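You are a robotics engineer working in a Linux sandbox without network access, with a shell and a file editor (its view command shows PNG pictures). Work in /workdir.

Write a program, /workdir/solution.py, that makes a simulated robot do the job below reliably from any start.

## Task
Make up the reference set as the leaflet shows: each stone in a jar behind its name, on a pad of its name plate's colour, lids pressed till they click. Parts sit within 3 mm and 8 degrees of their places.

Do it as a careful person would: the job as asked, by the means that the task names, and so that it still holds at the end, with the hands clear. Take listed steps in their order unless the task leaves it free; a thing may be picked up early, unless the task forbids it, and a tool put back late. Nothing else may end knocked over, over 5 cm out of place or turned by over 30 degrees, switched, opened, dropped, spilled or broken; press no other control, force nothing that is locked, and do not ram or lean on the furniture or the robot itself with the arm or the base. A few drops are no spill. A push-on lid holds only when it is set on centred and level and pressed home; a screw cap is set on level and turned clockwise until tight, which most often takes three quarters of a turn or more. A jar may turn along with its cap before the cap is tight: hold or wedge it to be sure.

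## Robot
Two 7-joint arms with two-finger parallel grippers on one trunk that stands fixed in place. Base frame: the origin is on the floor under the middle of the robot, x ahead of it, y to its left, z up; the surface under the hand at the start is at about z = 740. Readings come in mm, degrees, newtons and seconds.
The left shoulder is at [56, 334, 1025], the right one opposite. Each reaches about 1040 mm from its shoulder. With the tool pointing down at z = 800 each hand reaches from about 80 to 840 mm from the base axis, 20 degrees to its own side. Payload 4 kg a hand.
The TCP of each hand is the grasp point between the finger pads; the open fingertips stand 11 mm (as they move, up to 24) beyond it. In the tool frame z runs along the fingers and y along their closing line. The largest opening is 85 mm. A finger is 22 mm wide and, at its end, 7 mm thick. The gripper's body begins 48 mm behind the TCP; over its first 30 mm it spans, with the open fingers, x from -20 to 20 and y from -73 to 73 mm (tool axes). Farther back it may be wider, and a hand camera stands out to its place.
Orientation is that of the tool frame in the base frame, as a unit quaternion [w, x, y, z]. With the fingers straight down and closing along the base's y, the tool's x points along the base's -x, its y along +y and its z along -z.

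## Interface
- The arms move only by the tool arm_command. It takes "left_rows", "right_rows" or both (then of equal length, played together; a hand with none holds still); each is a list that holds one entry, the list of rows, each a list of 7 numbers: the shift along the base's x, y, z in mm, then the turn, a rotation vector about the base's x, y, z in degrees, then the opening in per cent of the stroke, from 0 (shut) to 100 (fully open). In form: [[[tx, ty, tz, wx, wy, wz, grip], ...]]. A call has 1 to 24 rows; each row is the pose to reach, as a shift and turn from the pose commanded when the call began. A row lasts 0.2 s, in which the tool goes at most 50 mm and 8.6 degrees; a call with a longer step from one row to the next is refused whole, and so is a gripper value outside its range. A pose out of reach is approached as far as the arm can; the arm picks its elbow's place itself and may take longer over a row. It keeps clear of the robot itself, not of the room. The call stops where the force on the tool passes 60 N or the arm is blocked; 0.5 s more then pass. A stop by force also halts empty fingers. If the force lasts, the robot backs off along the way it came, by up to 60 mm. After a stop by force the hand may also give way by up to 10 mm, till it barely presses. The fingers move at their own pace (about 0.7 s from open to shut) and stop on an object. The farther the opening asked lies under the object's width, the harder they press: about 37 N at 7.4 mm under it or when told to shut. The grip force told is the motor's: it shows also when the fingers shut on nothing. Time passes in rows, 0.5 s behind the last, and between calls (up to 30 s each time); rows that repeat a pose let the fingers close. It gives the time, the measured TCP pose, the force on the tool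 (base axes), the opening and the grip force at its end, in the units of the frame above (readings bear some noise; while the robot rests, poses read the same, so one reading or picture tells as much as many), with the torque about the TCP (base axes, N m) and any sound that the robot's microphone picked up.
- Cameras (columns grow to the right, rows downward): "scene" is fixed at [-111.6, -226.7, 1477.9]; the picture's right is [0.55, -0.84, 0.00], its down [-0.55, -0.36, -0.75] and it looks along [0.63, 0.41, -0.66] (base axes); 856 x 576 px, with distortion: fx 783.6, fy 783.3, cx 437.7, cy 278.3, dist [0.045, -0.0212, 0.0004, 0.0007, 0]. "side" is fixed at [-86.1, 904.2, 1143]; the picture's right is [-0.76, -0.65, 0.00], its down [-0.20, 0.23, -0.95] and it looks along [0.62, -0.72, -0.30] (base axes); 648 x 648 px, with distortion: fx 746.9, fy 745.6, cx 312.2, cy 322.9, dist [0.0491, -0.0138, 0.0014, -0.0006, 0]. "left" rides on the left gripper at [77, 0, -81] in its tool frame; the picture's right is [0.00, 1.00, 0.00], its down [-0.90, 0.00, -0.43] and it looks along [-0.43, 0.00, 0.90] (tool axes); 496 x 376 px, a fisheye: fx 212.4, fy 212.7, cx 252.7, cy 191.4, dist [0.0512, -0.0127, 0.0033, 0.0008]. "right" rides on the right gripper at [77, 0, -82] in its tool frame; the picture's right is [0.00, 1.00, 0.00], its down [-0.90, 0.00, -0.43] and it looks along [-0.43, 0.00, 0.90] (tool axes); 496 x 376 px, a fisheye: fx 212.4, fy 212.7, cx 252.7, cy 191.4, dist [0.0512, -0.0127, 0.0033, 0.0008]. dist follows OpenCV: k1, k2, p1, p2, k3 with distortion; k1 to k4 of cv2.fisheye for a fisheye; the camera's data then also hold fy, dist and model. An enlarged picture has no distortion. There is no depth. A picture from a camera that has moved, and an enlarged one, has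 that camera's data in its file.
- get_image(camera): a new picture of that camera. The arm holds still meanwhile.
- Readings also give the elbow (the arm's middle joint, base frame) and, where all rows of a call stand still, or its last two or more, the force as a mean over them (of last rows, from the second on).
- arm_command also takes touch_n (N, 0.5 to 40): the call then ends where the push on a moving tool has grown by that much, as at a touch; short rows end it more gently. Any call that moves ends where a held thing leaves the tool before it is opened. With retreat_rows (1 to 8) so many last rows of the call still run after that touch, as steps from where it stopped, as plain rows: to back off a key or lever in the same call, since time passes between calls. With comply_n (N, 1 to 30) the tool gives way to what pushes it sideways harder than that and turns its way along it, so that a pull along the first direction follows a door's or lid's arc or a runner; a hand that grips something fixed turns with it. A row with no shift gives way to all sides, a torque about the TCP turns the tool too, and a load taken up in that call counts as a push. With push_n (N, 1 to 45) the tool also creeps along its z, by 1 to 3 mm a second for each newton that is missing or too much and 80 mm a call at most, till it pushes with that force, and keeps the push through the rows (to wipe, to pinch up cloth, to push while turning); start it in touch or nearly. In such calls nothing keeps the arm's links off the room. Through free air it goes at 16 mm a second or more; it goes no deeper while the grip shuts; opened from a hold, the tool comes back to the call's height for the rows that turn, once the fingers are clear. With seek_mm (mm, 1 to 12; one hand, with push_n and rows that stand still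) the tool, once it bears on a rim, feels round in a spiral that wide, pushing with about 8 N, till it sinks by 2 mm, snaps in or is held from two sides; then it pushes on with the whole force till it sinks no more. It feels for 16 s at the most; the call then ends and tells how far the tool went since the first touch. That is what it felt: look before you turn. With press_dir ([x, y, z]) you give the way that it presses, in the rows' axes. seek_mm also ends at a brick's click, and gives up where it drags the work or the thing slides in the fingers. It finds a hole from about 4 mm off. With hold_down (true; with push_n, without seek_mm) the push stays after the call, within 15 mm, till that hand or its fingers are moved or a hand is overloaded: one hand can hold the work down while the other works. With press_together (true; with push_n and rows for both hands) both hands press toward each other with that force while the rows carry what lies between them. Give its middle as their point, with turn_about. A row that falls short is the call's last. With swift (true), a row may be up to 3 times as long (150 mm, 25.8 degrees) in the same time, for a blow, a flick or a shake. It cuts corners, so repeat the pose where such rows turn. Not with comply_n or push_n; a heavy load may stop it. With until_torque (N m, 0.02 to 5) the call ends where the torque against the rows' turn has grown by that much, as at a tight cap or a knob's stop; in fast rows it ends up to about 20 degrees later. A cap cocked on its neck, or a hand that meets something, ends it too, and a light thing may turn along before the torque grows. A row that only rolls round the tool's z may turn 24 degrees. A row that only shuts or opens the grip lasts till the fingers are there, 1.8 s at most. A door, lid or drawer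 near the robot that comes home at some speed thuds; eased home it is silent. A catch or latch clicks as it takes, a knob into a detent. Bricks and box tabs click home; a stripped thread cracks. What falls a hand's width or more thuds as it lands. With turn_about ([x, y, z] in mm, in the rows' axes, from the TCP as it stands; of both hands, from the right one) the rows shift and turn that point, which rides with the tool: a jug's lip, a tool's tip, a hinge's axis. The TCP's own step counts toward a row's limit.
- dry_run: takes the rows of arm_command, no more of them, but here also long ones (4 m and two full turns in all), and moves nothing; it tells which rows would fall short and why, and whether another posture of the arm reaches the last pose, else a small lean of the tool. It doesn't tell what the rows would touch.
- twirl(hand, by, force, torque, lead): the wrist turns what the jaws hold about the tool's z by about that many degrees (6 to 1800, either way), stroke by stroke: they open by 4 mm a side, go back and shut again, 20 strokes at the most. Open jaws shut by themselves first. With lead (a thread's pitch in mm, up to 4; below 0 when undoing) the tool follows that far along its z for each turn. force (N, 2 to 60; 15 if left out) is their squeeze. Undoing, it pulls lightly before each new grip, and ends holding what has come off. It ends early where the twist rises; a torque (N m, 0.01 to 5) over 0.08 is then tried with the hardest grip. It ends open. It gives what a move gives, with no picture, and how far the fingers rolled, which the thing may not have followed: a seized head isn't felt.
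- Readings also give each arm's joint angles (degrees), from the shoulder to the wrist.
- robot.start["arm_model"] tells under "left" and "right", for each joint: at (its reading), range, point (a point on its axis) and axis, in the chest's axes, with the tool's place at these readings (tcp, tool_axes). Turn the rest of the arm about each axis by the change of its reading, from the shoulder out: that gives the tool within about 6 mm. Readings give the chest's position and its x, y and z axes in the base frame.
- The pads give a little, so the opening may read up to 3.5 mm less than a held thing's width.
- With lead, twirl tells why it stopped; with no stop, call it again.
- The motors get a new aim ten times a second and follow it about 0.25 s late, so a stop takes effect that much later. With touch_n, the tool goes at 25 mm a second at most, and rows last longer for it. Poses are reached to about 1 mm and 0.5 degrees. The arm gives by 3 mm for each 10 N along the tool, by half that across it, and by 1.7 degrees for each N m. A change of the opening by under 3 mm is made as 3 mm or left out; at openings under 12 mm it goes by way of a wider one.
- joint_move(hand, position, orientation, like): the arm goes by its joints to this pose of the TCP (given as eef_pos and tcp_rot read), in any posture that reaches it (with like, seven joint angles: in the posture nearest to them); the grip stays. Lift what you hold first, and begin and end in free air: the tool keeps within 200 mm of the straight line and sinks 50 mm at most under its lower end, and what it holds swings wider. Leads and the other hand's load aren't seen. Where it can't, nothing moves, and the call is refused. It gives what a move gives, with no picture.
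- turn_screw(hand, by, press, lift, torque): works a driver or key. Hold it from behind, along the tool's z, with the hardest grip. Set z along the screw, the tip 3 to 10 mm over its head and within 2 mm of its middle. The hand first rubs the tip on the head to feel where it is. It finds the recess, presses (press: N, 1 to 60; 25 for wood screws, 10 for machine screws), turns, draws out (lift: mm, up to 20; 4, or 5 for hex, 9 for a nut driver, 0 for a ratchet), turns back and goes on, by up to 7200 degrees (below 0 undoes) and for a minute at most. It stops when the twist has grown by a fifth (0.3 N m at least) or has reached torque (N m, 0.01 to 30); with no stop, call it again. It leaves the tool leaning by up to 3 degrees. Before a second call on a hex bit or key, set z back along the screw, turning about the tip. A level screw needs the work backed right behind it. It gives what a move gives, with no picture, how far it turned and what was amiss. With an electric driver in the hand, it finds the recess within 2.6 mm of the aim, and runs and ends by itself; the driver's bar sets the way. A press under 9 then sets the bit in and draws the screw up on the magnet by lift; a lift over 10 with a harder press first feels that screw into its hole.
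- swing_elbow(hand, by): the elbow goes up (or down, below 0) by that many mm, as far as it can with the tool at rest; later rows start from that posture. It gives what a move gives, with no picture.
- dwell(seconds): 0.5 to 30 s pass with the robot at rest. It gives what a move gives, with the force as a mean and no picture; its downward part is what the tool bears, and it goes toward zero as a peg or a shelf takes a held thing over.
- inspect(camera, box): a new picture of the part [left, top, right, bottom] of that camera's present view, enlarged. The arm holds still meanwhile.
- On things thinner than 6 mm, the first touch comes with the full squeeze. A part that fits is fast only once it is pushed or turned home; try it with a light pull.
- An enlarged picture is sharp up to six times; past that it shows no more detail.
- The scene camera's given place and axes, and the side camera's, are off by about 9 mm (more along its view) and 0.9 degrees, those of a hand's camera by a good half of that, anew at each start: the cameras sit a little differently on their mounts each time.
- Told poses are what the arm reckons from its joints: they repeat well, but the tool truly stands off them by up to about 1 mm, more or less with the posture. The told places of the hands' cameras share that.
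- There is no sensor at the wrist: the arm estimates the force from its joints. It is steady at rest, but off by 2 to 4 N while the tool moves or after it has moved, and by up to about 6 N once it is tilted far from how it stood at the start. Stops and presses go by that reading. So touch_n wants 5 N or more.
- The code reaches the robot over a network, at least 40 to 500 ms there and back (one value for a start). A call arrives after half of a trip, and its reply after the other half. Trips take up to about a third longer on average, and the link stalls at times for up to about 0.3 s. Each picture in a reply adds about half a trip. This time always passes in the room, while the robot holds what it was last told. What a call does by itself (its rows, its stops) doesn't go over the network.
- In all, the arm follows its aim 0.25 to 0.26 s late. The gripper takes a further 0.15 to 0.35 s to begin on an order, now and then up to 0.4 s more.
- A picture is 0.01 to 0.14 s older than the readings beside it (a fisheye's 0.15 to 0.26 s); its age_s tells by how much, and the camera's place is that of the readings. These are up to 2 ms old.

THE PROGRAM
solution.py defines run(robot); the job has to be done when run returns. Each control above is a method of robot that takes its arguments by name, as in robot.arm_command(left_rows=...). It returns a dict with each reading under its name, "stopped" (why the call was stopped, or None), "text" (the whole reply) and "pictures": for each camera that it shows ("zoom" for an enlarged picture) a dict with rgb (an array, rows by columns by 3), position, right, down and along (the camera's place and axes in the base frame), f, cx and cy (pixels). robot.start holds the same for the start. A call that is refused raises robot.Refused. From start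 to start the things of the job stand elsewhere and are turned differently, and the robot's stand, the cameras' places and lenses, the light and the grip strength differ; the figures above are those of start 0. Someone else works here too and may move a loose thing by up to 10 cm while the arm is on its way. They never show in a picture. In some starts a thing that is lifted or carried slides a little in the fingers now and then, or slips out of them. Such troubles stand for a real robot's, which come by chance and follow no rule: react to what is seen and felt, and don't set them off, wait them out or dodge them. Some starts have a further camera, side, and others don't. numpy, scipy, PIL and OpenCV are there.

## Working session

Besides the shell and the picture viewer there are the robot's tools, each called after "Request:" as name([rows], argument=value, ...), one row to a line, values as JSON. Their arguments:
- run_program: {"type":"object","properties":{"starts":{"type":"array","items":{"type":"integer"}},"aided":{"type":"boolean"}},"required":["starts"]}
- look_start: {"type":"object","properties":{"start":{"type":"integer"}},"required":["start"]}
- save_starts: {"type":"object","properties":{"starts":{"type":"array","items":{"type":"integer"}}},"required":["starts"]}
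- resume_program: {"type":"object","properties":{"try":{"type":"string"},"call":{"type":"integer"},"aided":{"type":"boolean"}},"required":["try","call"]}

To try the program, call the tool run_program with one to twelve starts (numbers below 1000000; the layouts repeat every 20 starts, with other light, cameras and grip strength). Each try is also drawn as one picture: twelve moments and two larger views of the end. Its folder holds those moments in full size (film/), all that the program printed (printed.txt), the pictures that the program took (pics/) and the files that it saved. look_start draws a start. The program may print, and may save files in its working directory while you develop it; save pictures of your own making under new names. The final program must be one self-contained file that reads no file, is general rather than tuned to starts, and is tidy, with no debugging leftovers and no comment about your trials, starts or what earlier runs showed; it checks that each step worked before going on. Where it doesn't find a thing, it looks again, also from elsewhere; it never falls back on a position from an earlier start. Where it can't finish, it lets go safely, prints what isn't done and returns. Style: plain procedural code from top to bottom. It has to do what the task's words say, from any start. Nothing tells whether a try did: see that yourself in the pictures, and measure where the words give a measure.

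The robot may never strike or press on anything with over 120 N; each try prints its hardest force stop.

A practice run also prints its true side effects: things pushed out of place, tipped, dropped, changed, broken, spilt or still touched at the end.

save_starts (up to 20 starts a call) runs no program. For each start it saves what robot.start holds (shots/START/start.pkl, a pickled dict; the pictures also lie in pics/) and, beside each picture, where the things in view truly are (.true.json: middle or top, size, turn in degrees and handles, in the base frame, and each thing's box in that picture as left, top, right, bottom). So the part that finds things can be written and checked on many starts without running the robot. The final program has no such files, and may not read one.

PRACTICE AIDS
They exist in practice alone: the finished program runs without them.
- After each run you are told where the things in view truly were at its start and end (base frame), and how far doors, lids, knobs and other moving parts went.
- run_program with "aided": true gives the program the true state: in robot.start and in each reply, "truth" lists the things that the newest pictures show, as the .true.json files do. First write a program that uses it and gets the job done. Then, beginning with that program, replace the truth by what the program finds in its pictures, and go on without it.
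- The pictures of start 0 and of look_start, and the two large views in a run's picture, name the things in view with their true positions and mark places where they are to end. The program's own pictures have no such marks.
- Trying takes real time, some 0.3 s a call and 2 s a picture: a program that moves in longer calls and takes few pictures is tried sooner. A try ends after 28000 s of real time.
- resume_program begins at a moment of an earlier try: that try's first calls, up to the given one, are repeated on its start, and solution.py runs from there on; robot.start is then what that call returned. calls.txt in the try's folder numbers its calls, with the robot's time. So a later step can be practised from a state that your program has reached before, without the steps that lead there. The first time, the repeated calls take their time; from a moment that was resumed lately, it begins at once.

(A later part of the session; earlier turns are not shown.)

```bash
cd /workdir; ls; ls src exp; wc -l src/*; cat src/p1_head.py src/p2_motion.py
```

```text
__pycache__
cl.py
exp
mont.py
pics
runs
shots
solution.py
src
start0
summ.py
v
exp:
base.py
cal0.pkl
cal1.py
e1.py
e2.py
e3.py
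e4.py
e5.py
e6.py
e7.py
geo.py
j7.py
mont.py
ortho.py
prof.py

src:
aid_task.py
off.py
p1_head.py
p2_motion.py
p3_camera.py
p4_parts.py
t1.py
t10.py
t11.py
t12.py
t13.py
t14.py
t15.py
t16.py
t2.py
t3.py
t4.py
t5.py
t6.py
t7.py
t8.py
t9.py
  160 src/aid_task.py
   37 src/off.py
  113 src/p1_head.py
  192 src/p2_motion.py
  235 src/p3_camera.py
  171 src/p4_parts.py
   17 src/t1.py
   17 src/t10.py
   14 src/t11.py
   19 src/t12.py
    9 src/t13.py
   14 src/t14.py
    8 src/t15.py
   13 src/t16.py
   17 src/t2.py
   14 src/t3.py
   11 src/t4.py
   37 src/t5.py
   40 src/t6.py
    9 src/t7.py
   26 src/t8.py
   23 src/t9.py
 1196 total
"""Makes up the gemstone reference set in the leaflet's order: jars, pads, stones, lids.

Lengths are in mm and angles in degrees. A pose is [x, y, z, yaw, pitch, roll] of the TCP, with the
fingers straight down at zero pitch and roll. Heights of parts are counted from the table.
"""
from functools import lru_cache
from types import SimpleNamespace

import cv2
import numpy as np
from scipy.optimize import least_squares
from scipy.spatial.transform import Rotation

HANDS = ('left', 'right')
SIDE = {'left': 1, 'right': -1}
SHOULDER = {'left': np.array([56., 334.]), 'right': np.array([56., -334.])}
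PARKING = {'left': np.array([380., 560.]), 'right': np.array([350., -470.])}
FINGERS_DOWN = Rotation.from_euler('y', 180, degrees=True)
STROKE = 85.
# How far the fingertips stand beyond the TCP, against the opening.
TIP_REACH = ([0, 16, 32, 40, 45, 55, 70, 85], [24.2, 24.3, 23.4, 22.6, 22., 20.2, 16.4, 10.9])
HIGH = 290.
# How far a hand camera is likely to sit off its given place and axes.
MOUNT_PLAY = np.array([4, 4, 8, 0.5, 0.5, 0.5])

# The holder's frame: x runs from JADE to AGATE, y away from the name plates.
HOLDER_SIZE = (270., 90., 25.)
SLOT_X = (-99., -33., 33., 99.)
POCKET_Y, POCKET_RADIUS = 10., 20.5
PLATE_Y, PLATE_SIZE, PLATE_TOP = -29.07, (48., 15.), 25.75
PLATE_SHADE = (1, -1, 1, -1)
LEAFLET_WIDTH, LEAFLET_HEIGHT, LEAFLET_DEPTH, LEAFLET_SLOPE = 420., 265., 215., np.radians(61)

STEPS = (('jar',) * 4,
         ('white pad', 'black pad', 'white pad', 'black pad'),
         ('jade', 'amber', 'lapis', 'agate'),
         ('lid',) * 4)


# Radius and height of the circular edges that show on each round part.
RINGS = {'jar': ((16.5, 22), (16.5, 5), (20, 5), (20, 16), (22.4, 16), (20, 0)),
         'pad': ((16, 21.5), (12.2, 20.5), (13, 22), (11.5, 18), (16, 0)),
         'lid': ((22.8, 21.5), (20.4, 8.5), (23, 8.5), (20.4, 21.3), (23, 0))}


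def part_kind(family, size, tint, hold, seat):
    """Size is length, width and height; tint is the colour against the table's; hold is the height of the
    fingertips when they grip it, and seat that of its underside in the finished set."""
    return SimpleNamespace(family=family, length=size[0], width=size[1], height=size[2], tint=np.array(tint),
                           hold=hold, seat=seat)


KINDS = {'jar': part_kind('jar', (45, 45, 22), (0.03, 0.03), 11.5, 16),
         'white pad': part_kind('pad', (32, 32, 22), (0.11, 0.05), 12, 20),
         'black pad': part_kind('pad', (32, 32, 22), (0.1, 0.1), 12, 20),
         'jade': part_kind('stone', (22, 17, 12), (-0.3, -0.2), 1, 38),
         'amber': part_kind('stone', (21, 19, 13), (0.43, -0.93), 1, 38),
         'lapis': part_kind('stone', (20, 20, 11), (-0.09, 0.63), 1, 38),
         'agate': part_kind('stone', (22, 16, 12), (0.76, -0.15), 1, 38),
         'lid': part_kind('lid', (46, 46, 24), (0.05, 0.06), 7, 32)}

# All that the program has found out so far; begin() fills it.
world = SimpleNamespace()


class Setback(Exception):
    """A step didn't go as planned and has to be looked at again."""


# ---------------------------------------------------------------- geometry

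def heading(yaw):
    return np.array([np.cos(np.radians(yaw)), np.sin(np.radians(yaw))])


def wrap(angle, period=360):
    return (angle + period / 2) % period - period / 2


def distance(a, b):
    return float(np.hypot(a[0] - b[0], a[1] - b[1]))


def from_frame(points, frame):
    """Takes points from a level frame [x, y, yaw] to the base frame."""
    points = np.array(points, float)
    c, s = heading(frame[2])
    points[..., :2] = points[..., :2] @ np.array([[c, s], [-s, c]]) + frame[:2]
    return points


def into_frame(points, frame):
    points = np.array(points, float)
    c, s = heading(frame[2])
    points[..., :2] = (points[..., :2] - frame[:2]) @ np.array([[c, -s], [s, c]])
    return points


def slot_place(slot):
    return from_frame([SLOT_X[slot], POCKET_Y], world.holder)


def tip_reach(gap):
    return float(np.interp(gap, *TIP_REACH))


def attitude(pose):
    return Rotation.from_euler('ZYX', pose[3:], degrees=True) * FINGERS_DOWN


def pose_at(hand, place, height, yaw):
    return np.array([place[0], place[1], world.arms[hand].table + height, yaw, 0., 0.])


# ---------------------------------------------------------------- moving the arms

def reading(hand, name):
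    return world.readings[f'{hand}_{name}']


def measured_pose(hand, near_yaw):
    w, x, y, z = reading(hand, 'tcp_rot')
    angles = (Rotation.from_quat([x, y, z, w]) * FINGERS_DOWN.inv()).as_euler('ZYX', degrees=True)
    angles[0] = near_yaw + wrap(angles[0] - near_yaw)
    return np.r_[reading(hand, 'eef_pos'), angles]


def rows_for(hand, poses):
    arm = world.arms[hand]
    back = attitude(arm.aim).inv()
    rows = [np.r_[pose[:3] - arm.aim[:3], (attitude(pose) * back).as_rotvec(degrees=True), arm.grip].tolist()
            for pose in poses]
    return {f'{hand}_rows': [rows]}


def command(hand, poses, **options):
    """Plays the poses as one call and keeps track of where the arm is aiming afterwards."""
    arm = world.arms[hand]
    reply = world.robot.arm_command(**rows_for(hand, poses), **options)
    world.readings.update(reply)
    arm.pose = measured_pose(hand, (arm.aim[3] + poses[-1][3]) / 2)
    error = arm.pose - poses[-1]
    arm.aim = poses[-1] + np.where((np.abs(error) > 1.5) | bool(reply['stopped']), error, 0.2 * error)
    return reply


def move(hand, goal, step=40., **options):
    """Goes to the pose in a straight line; returns why it was stopped, or None."""
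    while True:
        start = world.arms[hand].aim
        span = goal - start
        count = int(np.ceil(max(np.linalg.norm(span[:3]) / step, np.linalg.norm(span[3:]) / 8, 1)))
        poses = [start + span * (i + 1) / count for i in range(min(count, 20))]
        reply = command(hand, poses + poses[-1:] * 2, **options)
        if reply['stopped'] or count <= 20:
            return reply['stopped']
        if np.abs(world.arms[hand].pose - poses[-1]).max() > 10:
            return 'out of reach'


def go(hand, goal):
    """A move through free air, which has to arrive."""
    for _ in range(2):
        stopped = move(hand, goal)
        if stopped:
            raise Setback(f'the {hand} hand was stopped: {stopped}')
        if np.abs(world.arms[hand].pose - goal).max() < 1.5:
            return
    if np.abs(world.arms[hand].pose - goal).max() > 10:
        raise Setback(f'the {hand} hand fell short')


def at_height(hand, height):
    goal = world.arms[hand].aim.copy()
    goal[2] = world.arms[hand].table + height
    return goal


def height_of(hand):
    return world.arms[hand].pose[2] - world.arms[hand].table


def lower(hand, goal, force=6.):
    """Goes down gently till the goal or a touch; returns how far short of the goal it ended."""
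    move(hand, goal, step=3., touch_n=force)
    return world.arms[hand].pose[2] - goal[2]


def set_gap(hand, gap):
    arm = world.arms[hand]
    arm.grip = float(np.clip(100 * gap / STROKE, 0, 100))
    command(hand, [arm.aim] * 3)
    return reading(hand, 'finger_gap')


def azimuth(hand, place):
    dx, dy = place[:2] - SHOULDER[hand]
    return np.degrees(np.arctan2(dy, dx))


def wrist_yaws(hand, place, yaw, period):
    """All yaws equal to this one, up to the period, that the wrist can take at the place."""
    return [y for y in wrap(yaw, period) + np.arange(-360, 361, period)
            if 15 <= SIDE[hand] * (y - azimuth(hand, place)) <= 265]


def easy_yaw(hand, place):
    """The yaw nearest to straight ahead that the wrist can take at the place."""
    return SIDE[hand] * max(0., SIDE[hand] * azimuth(hand, place) + 15)


def reach_at(height):
    return np.sqrt(733. ** 2 - (height + 25) ** 2)


def reaches(hand, place):
    return distance(place, SHOULDER[hand]) < reach_at(90) and place[0] > 200


def pulled_in(hand, place, height):
    """The nearest place that the hand reaches with ease at this height."""
    span = place[:2] - SHOULDER[hand]
    return SHOULDER[hand] + span * min(1., (reach_at(height) - 15) / np.linalg.norm(span))


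def hand_points(pose, gap):
    """Points on the outside of the fingers, the gripper, the wrist and the camera."""
    tip, half = tip_reach(gap), gap / 2
    outline = [(tip, half), (tip, half + 7), (tip - 18, half + 9), (tip - 34, half + 16), (-30, 58), (-48, 73)]
    points = [(x, side * y, z) for z, y in outline for x in (-11, 0, 11) for side in (-1, 1)]
    points += [(x, y, z) for x in (-20, 20) for y in (-73, -35, 0, 35, 73) for z in (-48, -78)]
    points += [(x, y, z) for x in (58, 105) for y in (-20, 20) for z in (-68, -110)]
    points += [(*(radius * heading(a)), z) for a in range(0, 360, 30) for radius, z in ((50, -80), (65, -140))]
    points += [(110, y, -145) for y in (-45, 0, 45)]
    return attitude(pose).apply(points) + pose[:3]


def leaflet_room(points):
    """Least distance of the points, with z counted from the table, from the leaflet and its stand."""
    if world.leaflet is None:
        return np.inf
    back, along, up = into_frame(points, world.leaflet).T
    return np.max([up * np.cos(LEAFLET_SLOPE) - back * np.sin(LEAFLET_SLOPE), back - LEAFLET_DEPTH,
                   np.abs(along) - LEAFLET_WIDTH / 2, up - LEAFLET_HEIGHT], 0).min()


def room(points, apart_from=None):
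    """Least distance of the points from all that stands on the table, but for one part or slot."""
    posts = [(part.place, part.radius, part.top) for part in world.parts if part is not apart_from]
    posts += [(slot_place(slot), 23, KINDS[STEPS[layers - 1][slot]].seat + KINDS[STEPS[layers - 1][slot]].height)
              for slot, layers in enumerate(world.layers) if layers and slot != apart_from]
    rooms = [np.maximum(np.linalg.norm(points[:, :2] - place, axis=1) - radius, points[:, 2] - top).min()
             for place, radius, top in posts]
    if not isinstance(apart_from, int):
        x, y, z = into_frame(points, world.holder).T
        rooms.append(np.max([np.abs(x) - HOLDER_SIZE[0] / 2, np.abs(y) - HOLDER_SIZE[1] / 2,
                             z - HOLDER_SIZE[2]], 0).min())
    return min(rooms + [leaflet_room(points) - 8])


def yaw_room(hand, place, height, gap, yaw, apart_from):
    """Ranks a yaw by the room that it leaves round the hand, then by how little the wrist has to turn."""
    points = hand_points(np.array([place[0], place[1], height, yaw, 0, 0]), gap)
    return min(room(points, apart_from), 14.) - 0.005 * abs(yaw - world.arms[hand].aim[3])


def travel(hand, goal):
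    """Rises, crosses over, round the leaflet if need be, and comes down to the goal."""
    arm = world.arms[hand]
    start, end = arm.aim.copy(), goal.copy()
    start[2] = end[2] = max(start[2], goal[2])
    if start[2] > arm.aim[2] + 3:
        start[:2] = pulled_in(hand, start, start[2] - arm.table)
        if distance(start, arm.aim) > 1 and height_of(hand) < 85:
            go(hand, at_height(hand, 90))
    if end[2] > goal[2] + 3:
        end[:2] = pulled_in(hand, end, end[2] - arm.table)

    def room_on_way(a, b):
        return min(leaflet_room(hand_points(pose - [0, 0, arm.table, 0, 0, 0], STROKE * arm.grip / 100))
                   for pose in np.linspace(a, b, 25))

    way = [start, end]
    if world.leaflet is not None:
        enough = min(20, room_on_way(start, start) - 2, room_on_way(end, end) - 2)
        for back in (50, 100, 150, 200, 250):
            if room_on_way(*way[len(way) // 2 - 1:len(way) // 2 + 1]) > enough:
                break
            shift = np.r_[-back * heading(world.leaflet[2]), 0, 0, 0, 0]
            way = [start, start + shift, end + shift, end]
    for pose in way + [goal]:
        if np.abs(pose - arm.aim).max() > 0.5:
            go(hand, pose)


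def park(hand):
    travel(hand, pose_at(hand, PARKING[hand], HIGH, easy_yaw(hand, PARKING[hand])))


def take_turn(hand):
    """Gets the other arm out of this one's way."""
    other = HANDS[1 - HANDS.index(hand)]
    if distance(world.arms[other].aim, PARKING[other]) > 10:
        park(other)
```

```bash
cd /workdir; cat src/p3_camera.py
```

```text
# ---------------------------------------------------------------- the hand cameras

def axes_of(picture):
    u, _, vt = np.linalg.svd([picture['right'], picture['down'], picture['along']])
    return u @ vt


def make_view(hand, picture):
    """Splits a picture into log brightness and two log colour ratios: red and blue against green."""
    arm, axes = world.arms[hand], axes_of(picture)
    tones = np.log(picture['rgb'].astype(np.float32) + 8)
    return SimpleNamespace(hand=hand, pose=arm.pose.copy(), axes=axes, place=arm.pose[:3] + arm.eye @ axes,
                           focal=picture['f'], middle=np.array([picture['cx'], picture['cy']]),
                           size=np.array(tones.shape[1::-1]), light=blurred(tones.mean(2), 0.8),
                           colour=blurred(tones[..., ::2] - tones[..., 1:2], 1))


def look(hand, centre, radius):
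    """An enlarged picture of the space round a point."""
    arm = world.arms[hand]
    lens = arm.lens
    rim = np.array([[*(centre[:2] + radius * heading(a)), arm.table + centre[2] + up]
                    for a in range(0, 360, 20) for up in (-13, 13)])
    rays = attitude(arm.pose).inv().apply(rim - arm.pose[:3]) @ arm.eye_axes.T - arm.eye - arm.mount[:3]
    across = np.hypot(rays[:, 0], rays[:, 1])[:, None] + 1e-9
    angle = np.minimum(np.arctan2(across, rays[:, 2:]), 1.4)
    bent = angle * np.polyval([*lens['dist'][3::-1], 1], angle ** 2)
    pixels = [lens['cx'], lens['cy']] + lens['f'] * bent * rays[:, :2] / across
    size = np.array(lens['rgb'].shape[1::-1])
    low = np.clip(pixels.min(0), 0, size - 40)
    high = np.clip(pixels.max(0), low + 40, size)
    reply = world.robot.inspect(camera=hand, box=[int(edge) for edge in (*low, *high)])
    return make_view(hand, reply['pictures']['zoom'])


def camera_of(view, mount=None):
    """The camera's true axes and place, with z counted from the table."""
    arm = world.arms[view.hand]
    mount = arm.mount if mount is None else mount
    return (cv2.Rodrigues(np.radians(mount[3:]))[0] @ view.axes,
            view.place + mount[:3] @ view.axes - [0, 0, arm.table])


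def project(view, points, mount=None):
    axes, place = camera_of(view, mount)
    rays = (points - place) @ axes.T
    return view.middle + view.focal * rays[..., :2] / np.maximum(rays[..., 2:], 1)


def in_picture(view, pixels):
    return ((pixels > 2) & (pixels < view.size - 3)).all(-1)


def sample(image, pixels):
    """The image's values at an array of pixels with two leading axes."""
    return cv2.remap(image, pixels.astype(np.float32), None, cv2.INTER_LINEAR, borderMode=cv2.BORDER_REPLICATE)


def blurred(image, sigma):
    return cv2.GaussianBlur(image, (0, 0), sigma)


def level_grid(centre, half, step, height):
    """Points of a level square; the first axis runs along x and the second along y."""
    steps = np.arange(-half, half + step / 2, step)
    x, y = np.meshgrid(centre[0] + steps, centre[1] + steps, indexing='ij')
    return np.dstack([x, y, np.full_like(x, height)])


def clear_of_hand(view, points):
    """Which points are in the picture and short of the direction in which the fingers begin."""
    rays = attitude(view.pose).inv().apply((points - camera_of(view)[1]).reshape(-1, 3)).reshape(points.shape)
    return in_picture(view, project(view, points)) & (-rays[..., 0] < 0.64 * rays[..., 2])


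def behind_leaflet(points):
    if world.leaflet is None:
        return np.zeros(points.shape[:-1], bool)
    local = into_frame(points, world.leaflet)
    return (local[..., 0] > 0) & (np.abs(local[..., 1]) < LEAFLET_WIDTH / 2 + local[..., 0])


def greenness(view):
    return -view.colour.mean(2)


def normals_in(view, points, normals, mount=None):
    """Where level edges show, which way they face in the picture, and the pixels per mm across them."""
    pixels = project(view, points, mount)
    along = project(view, points + 0.1 * np.cross([0, 0, 1], normals), mount) - pixels
    across = along[:, ::-1] * [1, -1] / (np.linalg.norm(along, axis=1)[:, None] + 1e-9)
    scale = 10 * ((project(view, points + 0.1 * normals, mount) - pixels) * across).sum(1)
    return pixels, across * np.sign(scale)[:, None], np.abs(scale)


def steepest_steps(image, pixels, across, window, signs=1):
    """Searches across each edge for the steepest step of its sign; gives its place and its size."""
    offsets = np.outer(window, np.linspace(-1, 1, 41)) * np.ones((len(pixels), 1))
    probes = pixels[:, None] + offsets[..., None] * across[:, None]
    nudge = 0.7 * across[:, None]
    slope = (sample(image, probes + nudge) - sample(image, probes - nudge)) * np.reshape(signs, (-1, 1))
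    best = slope.argmax(1)[:, None]
    size = np.take_along_axis(slope, best, 1)
    weight = np.clip(slope - size / 2, 0, None) * (np.abs(offsets - np.take_along_axis(offsets, best, 1)) < 2)
    offset = (weight * offsets).sum(1) / (weight.sum(1) + 1e-9)
    return pixels + offset[:, None] * across, (size * (best > 0) * (best < 40))[:, 0]


# ---------------------------------------------------------------- finding the holder

def rectangle(centre, size, height):
    """Points along a level rectangle's sides, and their outward normals."""
    points, normals = [], []
    for axis in (0, 1):
        for side in (-1, 1):
            for along in np.arange(2 - size[1 - axis] / 2, size[1 - axis] / 2 - 1.9, (1., 2.)[axis]):
                offset, normal = np.zeros(3), np.zeros(3)
                offset[axis], offset[1 - axis], normal[axis] = side * size[axis] / 2, along, side
                points.append(offset + [*centre, height])
                normals.append(normal)
    return np.array(points), np.array(normals)


@lru_cache(None)
def holder_edges():
    """The edges of the four plates (groups 0 to 3) and of the top face (group 4), in the holder's frame."""
    shapes = [rectangle((x, PLATE_Y), PLATE_SIZE, PLATE_TOP) for x in SLOT_X]
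    shapes.append(rectangle((0, 0), HOLDER_SIZE[:2], HOLDER_SIZE[2]))
    groups = np.concatenate([np.full(len(points), k) for k, (points, _) in enumerate(shapes)])
    return np.vstack([s[0] for s in shapes]), np.vstack([s[1] for s in shapes]), groups


def match_holder(view, holder, mount, window):
    """Pairs points on the holder's edges with steps in the picture, within the window in mm."""
    model, normals, groups = holder_edges()
    points, normals = from_frame(model, holder), from_frame(normals, [0, 0, holder[2]])
    pixels, across, scale = normals_in(view, points, normals, mount)
    window = np.clip(window * scale, 2.5, 40)
    signs = np.array([-shade for shade in PLATE_SHADE] + [1])[groups]
    on_plate, plate_step = steepest_steps(view.light, pixels, across, window, signs)
    on_rim, rim_step = steepest_steps(greenness(view), pixels, across, window, signs)
    far_side = ((camera_of(view)[1] - points) * normals).sum(1) < 0
    good = np.where(groups < 4, plate_step > 0.07, (rim_step > 0.025) & far_side) & in_picture(view, pixels)
    return SimpleNamespace(view=view, model=model[good], groups=groups[good],
                           found=np.where((groups < 4)[:, None], on_plate, on_rim)[good],
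                           across=(across / np.maximum(scale, 0.3)[:, None])[good])


def misfit(match, holder, mount):
    """How far the matched steps lie from the holder's edges, in mm."""
    return ((project(match.view, from_frame(match.model, holder), mount) - match.found) * match.across).sum(1)


def plates_matched(match, holder, mount, tolerance):
    close = np.abs(misfit(match, holder, mount)) < tolerance
    ends = np.abs(np.abs(match.model[:, 1] - PLATE_Y) - PLATE_SIZE[1] / 2) > 0.1
    return sum((close & (match.groups == k) & ends).sum() >= 8 and (close & (match.groups == k) & ~ends).sum() >= 20
               for k in range(4))


def solve_holder(matches, holder, mount, spread):
    """The holder's frame that suits the matches best; an uncalibrated camera may shift on its mount too."""
    def errors(holder, mount):
        return np.concatenate([np.where(m.groups < 4, 1., 0.5) * misfit(m, holder, mount) for m in matches])

    if world.arms[matches[0].view.hand].calibrated:
        return least_squares(errors, holder, args=(mount,), loss='cauchy', f_scale=spread).x, mount
    best = least_squares(lambda x: np.r_[errors(x[:3], x[3:]), 0.3 * spread * x[3:] / MOUNT_PLAY],
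                         np.r_[holder, mount], loss='cauchy', f_scale=spread).x
    return best[:3], best[3:]


def fit_holder(view, holder, mount, windows):
    """Refines the holder's frame in one picture, and counts the plates that bear it out."""
    for window in windows:
        match = match_holder(view, holder, mount, window)
        if len(match.model) < 40:
            return SimpleNamespace(holder=holder, match=match, plates=0)
        holder, mount = solve_holder([match], holder, mount, window / 4)
    return SimpleNamespace(holder=holder, match=match, plates=plates_matched(match, holder, mount, 0.6))


@lru_cache(None)
def holder_stencil(yaw):
    """What plates and outline look like from above, at 2 mm a cell."""
    x, y, _ = into_frame(level_grid((0, 0), 150, 2, 0), [0, 0, yaw]).transpose(2, 0, 1)
    plates = np.zeros_like(x)
    for middle, shade in zip(SLOT_X, PLATE_SHADE):
        outside = np.maximum(np.abs(x - middle) - PLATE_SIZE[0] / 2, np.abs(y - PLATE_Y) - PLATE_SIZE[1] / 2)
        plates += shade * (2. * (outside < 0) - (outside < 5))
    outside = np.maximum(np.abs(x) - HOLDER_SIZE[0] / 2, np.abs(y) - HOLDER_SIZE[1] / 2)
    return np.dstack([plates, 0.3 * np.sign(outside) * (np.abs(outside) < 7)]).astype(np.float32)


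def search_holder(view, around, reach, yaws):
    """Looks for the holder within reach of a place and at these yaws; answers like fit_holder."""
    arm = world.arms[view.hand]
    grid = level_grid(around, 150 + reach, 2, HOLDER_SIZE[2])
    seen = (clear_of_hand(view, grid) & ~behind_leaflet(grid)).astype(np.float32)
    images = view.light, 4 * greenness(view)
    fits = []
    for rise in (0,) if arm.calibrated else (0, -11, 11, -22, 22):
        mount = arm.mount + [0, 0, rise, 0, 0, 0]
        layers = [sample(image, project(view, grid, mount)) for image in images]
        features = np.dstack([seen * np.clip(layer - blurred(seen * layer, 6) / (blurred(seen, 6) + 1e-6), -0.3, 0.3)
                              for layer in layers])
        guesses = []
        for yaw in yaws:
            scores = cv2.matchTemplate(features, holder_stencil(round(yaw)), cv2.TM_CCORR)
            i, j = np.unravel_index(scores.argmax(), scores.shape)
            guesses.append((scores[i, j], *grid[i + 75, j + 75, :2], yaw))
        fits.append(fit_holder(view, np.array(max(guesses)[1:]), mount, (5, 4, 2.5, 1.5, 1)))
        if fits[-1].plates == 4:
            break
    return max(fits, key=lambda fit: fit.plates)


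def fit_mount(hand, views):
    """Finds how the camera really sits on the hand from pictures of the holder; tells if they all agree."""
    arm = world.arms[hand]
    fits = [search_holder(view, world.holder, 30, world.holder[2:]) for view in views]
    fits = [fit for fit in fits if fit.plates >= 3]
    if len(fits) < 3:
        return False
    holder, mount, matches = fits[0].holder, arm.mount, [fit.match for fit in fits]
    for spread in (5, 1, 0.3):
        holder, mount = solve_holder(matches, holder, mount, spread)
    for window in (3, 1.5, 1.2):
        matches = [match_holder(view, holder, mount, window) for view in views]
        holder, mount = solve_holder(matches, holder, mount, window / 3)
    if min(plates_matched(match, holder, mount, 1.) for match in matches) < 2:
        return False
    world.holder, arm.mount, arm.calibrated = holder, mount, True
    return True
```

```bash
cd /workdir; cat src/p4_parts.py
```

```text
# ---------------------------------------------------------------- measuring round parts

@lru_cache(None)
def ring_stencil(radius, step):
    """The doubled angle of the outward direction, on a thin ring."""
    x, y, _ = level_grid((0, 0), 27, step, 0).transpose(2, 0, 1)
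    thin, wide = (np.exp(-((np.hypot(x, y) - radius) / width) ** 2) for width in (step, 5 * step))
    turn = (thin / thin.sum() - 0.6 * wide / wide.sum()) * np.exp(2j * np.arctan2(y, x))
    return np.dstack([turn.real, turn.imag]).astype(np.float32)


def edge_turns(view, grid):
    """The doubled angle of the brightness slope over a level grid; faint and strong edges count alike."""
    pixels = project(view, grid)
    along_x, along_y = np.gradient(blurred(sample(view.light, pixels), 0.8))
    slope = along_x + 1j * along_y
    power = np.abs(slope) ** 2
    turn = in_picture(view, pixels) * 2 * slope ** 2 / (power + 2 * blurred(power, 3) + 2 * np.median(power) + 1e-9)
    return np.dstack([turn.real, turn.imag]).astype(np.float32)


def fit_rings(view, rings, centre, base, reach, step):
    """The place within reach where the picture's edges follow the rings best, and how well, from 0 to 1."""
    votes = sum(cv2.matchTemplate(edge_turns(view, level_grid(centre, 27 + reach, step, base + height)),
                                  ring_stencil(radius, step), cv2.TM_CCORR) for radius, height in rings) / len(rings)
    peak = np.array(np.unravel_index(votes.argmax(), votes.shape))
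    cells = np.indices(votes.shape).transpose(1, 2, 0)
    weight = np.clip(votes - votes.max() + 0.05, 0, None) * (np.abs(cells - peak).max(2) < 3)
    return centre[:2] - reach + step * np.tensordot(weight, cells, 2) / weight.sum(), votes.max()


# ---------------------------------------------------------------- measuring stones

def tint_of(view):
    return view.colour - world.arms[view.hand].table_colour


def likeness(tint, kind):
    """One where the tint is the stone's own, and zero or less where it is the table's or another stone's."""
    along = tint @ kind.tint / (kind.tint @ kind.tint)
    return along - np.abs(tint @ (kind.tint[::-1] * [1, -1])) / (kind.tint @ kind.tint)


def stone_surface(kind):
    """Points on a cabochon: an oval wall with a rounded foot, and a dome above it."""
    rises = np.radians(np.arange(0, 71, 10))
    levels = [(0.87, 0), (1, 0.17), *zip(np.cos(rises) ** 0.8, 0.45 + 0.55 * np.sin(rises) ** 0.8)]
    oval = heading(np.arange(0, 360, 3)).T * [kind.length / 2, kind.width / 2]
    return np.vstack([np.c_[scale * oval, np.full(len(oval), level * kind.height)] for scale, level in levels])


def fit_stone(view, kind, centre, base):
    """A stone's level frame [x, y, yaw] and the misfit of its outline in mm; None if it isn't there."""
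    like = likeness(tint_of(view), kind).astype(np.float32)
    middle = project(view, np.r_[centre[:2], base + kind.height / 2])
    scale = view.focal / ((np.r_[centre[:2], base] - camera_of(view)[1]) @ view.axes[2])
    patches, _ = cv2.findContours((like > 0.35).astype(np.uint8), cv2.RETR_EXTERNAL, cv2.CHAIN_APPROX_NONE)
    patches = [patch[:, 0] for patch in patches if cv2.contourArea(patch) > 100 * scale ** 2]
    if not patches:
        return None, np.inf
    ways, surface = heading(np.arange(0, 360, 4)), stone_surface(kind) + [0, 0, base]
    extent = (min(patches, key=lambda patch: distance(patch.mean(0), middle)) @ ways).max(0)

    def errors(x):
        return ((project(view, from_frame(surface, x[:3])) @ ways).max(0) - extent) / scale + x[3]

    fit = min((least_squares(errors, [*centre[:2], yaw, 0], x_scale=[1, 1, 20, 1]) for yaw in (0, 60, 120)),
              key=lambda fit: fit.cost)
    for window in (1., 0.6):
        pixels = project(view, from_frame(surface, fit.x[:3]))
        edge, _ = steepest_steps(-like * np.exp(view.light), pixels[(pixels @ ways).argmax(0)], ways.T, window * scale)
        extent = (edge * ways.T).sum(1)
        fit = least_squares(errors, fit.x, x_scale=[1, 1, 20, 1], loss='cauchy', f_scale=0.06)
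    return fit.x[:3], np.abs(fit.fun).mean() + abs(fit.x[3]) / 3


# ---------------------------------------------------------------- finding the loose parts and the leaflet

@lru_cache(None)
def sector_stencils(radius):
    """For each of eight sectors: the mean just inside a circle less the mean just outside, at 2 mm a cell."""
    x, y, _ = level_grid((0, 0), 34, 2, 0).transpose(2, 0, 1)
    out, sector = np.hypot(x, y) - radius, np.floor(np.arctan2(y, x) / (np.pi / 4) + 0.5) % 8
    inside, outside = (out > -12) & (out < -1), (out > 3) & (out < 10)
    return [((inside & (sector == k)) / (inside & (sector == k)).sum()
             - (outside & (sector == k)) / (outside & (sector == k)).sum()).astype(np.float32) for k in range(8)]


def disc_scores(image, radius):
    """How much higher the image is inside a circle than round it, nearly all the way round."""
    return np.sort([cv2.filter2D(image.astype(np.float32), -1, stencil) for stencil in sector_stencils(radius)], 0)[1:4].mean(0)


def peaks(scores, least):
    return np.argwhere((scores >= cv2.dilate(scores, np.ones((15, 15)))) & (scores > least))


def plain_view(view, points):
    """Which places on the table this picture shows well: steeply from above, and not behind something big."""
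    eye = camera_of(view)[1]
    x, y, _ = np.moveaxis(into_frame(points, world.holder), -1, 0)
    plain = (np.abs(x) > HOLDER_SIZE[0] / 2 + 5) | (np.abs(y) > HOLDER_SIZE[1] / 2 + 5)
    plain &= np.linalg.norm(points[..., :2] - eye[:2], axis=-1) < 0.62 * eye[2]
    for way in range(0, 360, 90):
        plain &= clear_of_hand(view, points + [*(26 * heading(way)), 0])
    return plain & ~behind_leaflet(points)


def new_part(kind, place, **more):
    return SimpleNamespace(kind=kind, place=np.array(place[:2]), radius=KINDS[kind].length / 2,
                           top=KINDS[kind].height, **more)


def find_parts(view):
    """The loose parts that a picture of a stretch of table shows well."""
    grid = level_grid(camera_of(view)[1], 270, 2, 10)
    pixels, plain = project(view, grid), plain_view(view, grid)
    tint, light = sample(blurred(tint_of(view), 1), pixels), sample(blurred(view.light, 1), pixels)
    found = []
    for stone in STEPS[2]:
        scores = disc_scores(np.clip(likeness(tint, KINDS[stone]), 0, 1), 9)
        found += [new_part(stone, grid[i, j],dbg=[scores[i,j]]) for i, j in peaks(scores, 0.5)]
    grey = np.clip(tint.min(2) + tint.mean(2), -0.04, 0.07) / 2
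    scores = disc_scores(grey, 22.5)
    for i, j in peaks(scores, 0.006):
        away = np.linalg.norm(grid - grid[i, j], axis=2)
        if not plain[i, j] or any(distance(part.place, grid[i, j]) < 22 for part in found):
            continue
        shade = np.median(light[away < 10]) - np.median(light[(away > 27) & (away < 35)])
        red, blue = np.median(tint[away < 10], 0)
        if shade < -0.55 or red - blue > 0.04:
            found.append(new_part('white pad' if red - blue > 0.04 and shade > -0.55 else 'black pad', grid[i, j],dbg=[scores[i,j],shade,red-blue]))
            continue
        (jar, as_jar), (lid, as_lid) = (fit_rings(view, RINGS[name], grid[i, j], 0, 8, 0.8) for name in ('jar', 'lid'))
        g=np.percentile(tint[away < 17].mean(1), 25)
        found.append(new_part(*(('lid', lid) if as_lid > as_jar + 0.04 else ('jar', jar)),dbg=[scores[i,j],shade,red-blue,as_jar,as_lid,as_lid-as_jar,g]))
    return [part for part in found if plain_view(view, np.r_[part.place, 10])]


def map_table(views):
    """Where the pictures show bare table, and where paper with no table seen past it, on TABLE_GRID."""
    paper, table = np.zeros((2, *TABLE_GRID.shape[:2]), bool)
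    for view in views:
        pixels, seen = project(view, TABLE_GRID), clear_of_hand(view, TABLE_GRID)
        red, blue = sample(blurred(tint_of(view), 1.5), pixels).transpose(2, 0, 1)
        light = sample(view.light, pixels)
        table |= seen & (np.abs(red) < 0.04) & (np.abs(blue) < 0.04)
        paper |= seen & (red > 0.07) & (red - blue > 0.03) & (light > np.median(light[seen]) - 0.5)
    return table, paper & ~table


def find_leaflet(views):
    """The leaflet's frame: the middle of its foot, and the way it leans back. None if it isn't seen whole."""
    table, paper = map_table(views)
    _, labels, stats, _ = cv2.connectedComponentsWithStats(paper.astype(np.uint8))
    for label in 1 + np.flatnonzero(stats[1:, cv2.CC_STAT_AREA] > 300):
        feet = []
        for yaw in np.arange(-60, 60, 0.5):
            back, along, _ = into_frame(TABLE_GRID[labels == label], [0, 0, yaw]).T
            front = np.percentile(back, 0.3)
            foot = along[back < front + 12]
            feet.append((len(foot), np.ptp(foot), *from_frame([front, foot.min() + np.ptp(foot) / 2], [0, 0, yaw]), yaw))
        _, width, *frame = max(feet)
        back, along, _ = into_frame(TABLE_GRID, frame).transpose(2, 0, 1)
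        before = (np.abs(back + 20) < 10) & (np.abs(along) < width / 2)
        if abs(width - LEAFLET_WIDTH) < 45 and table[before].mean() > 0.5:
            return np.array(frame)
    return None
TABLE_GRID = level_grid((600, 100), 700, 4, 0)
```

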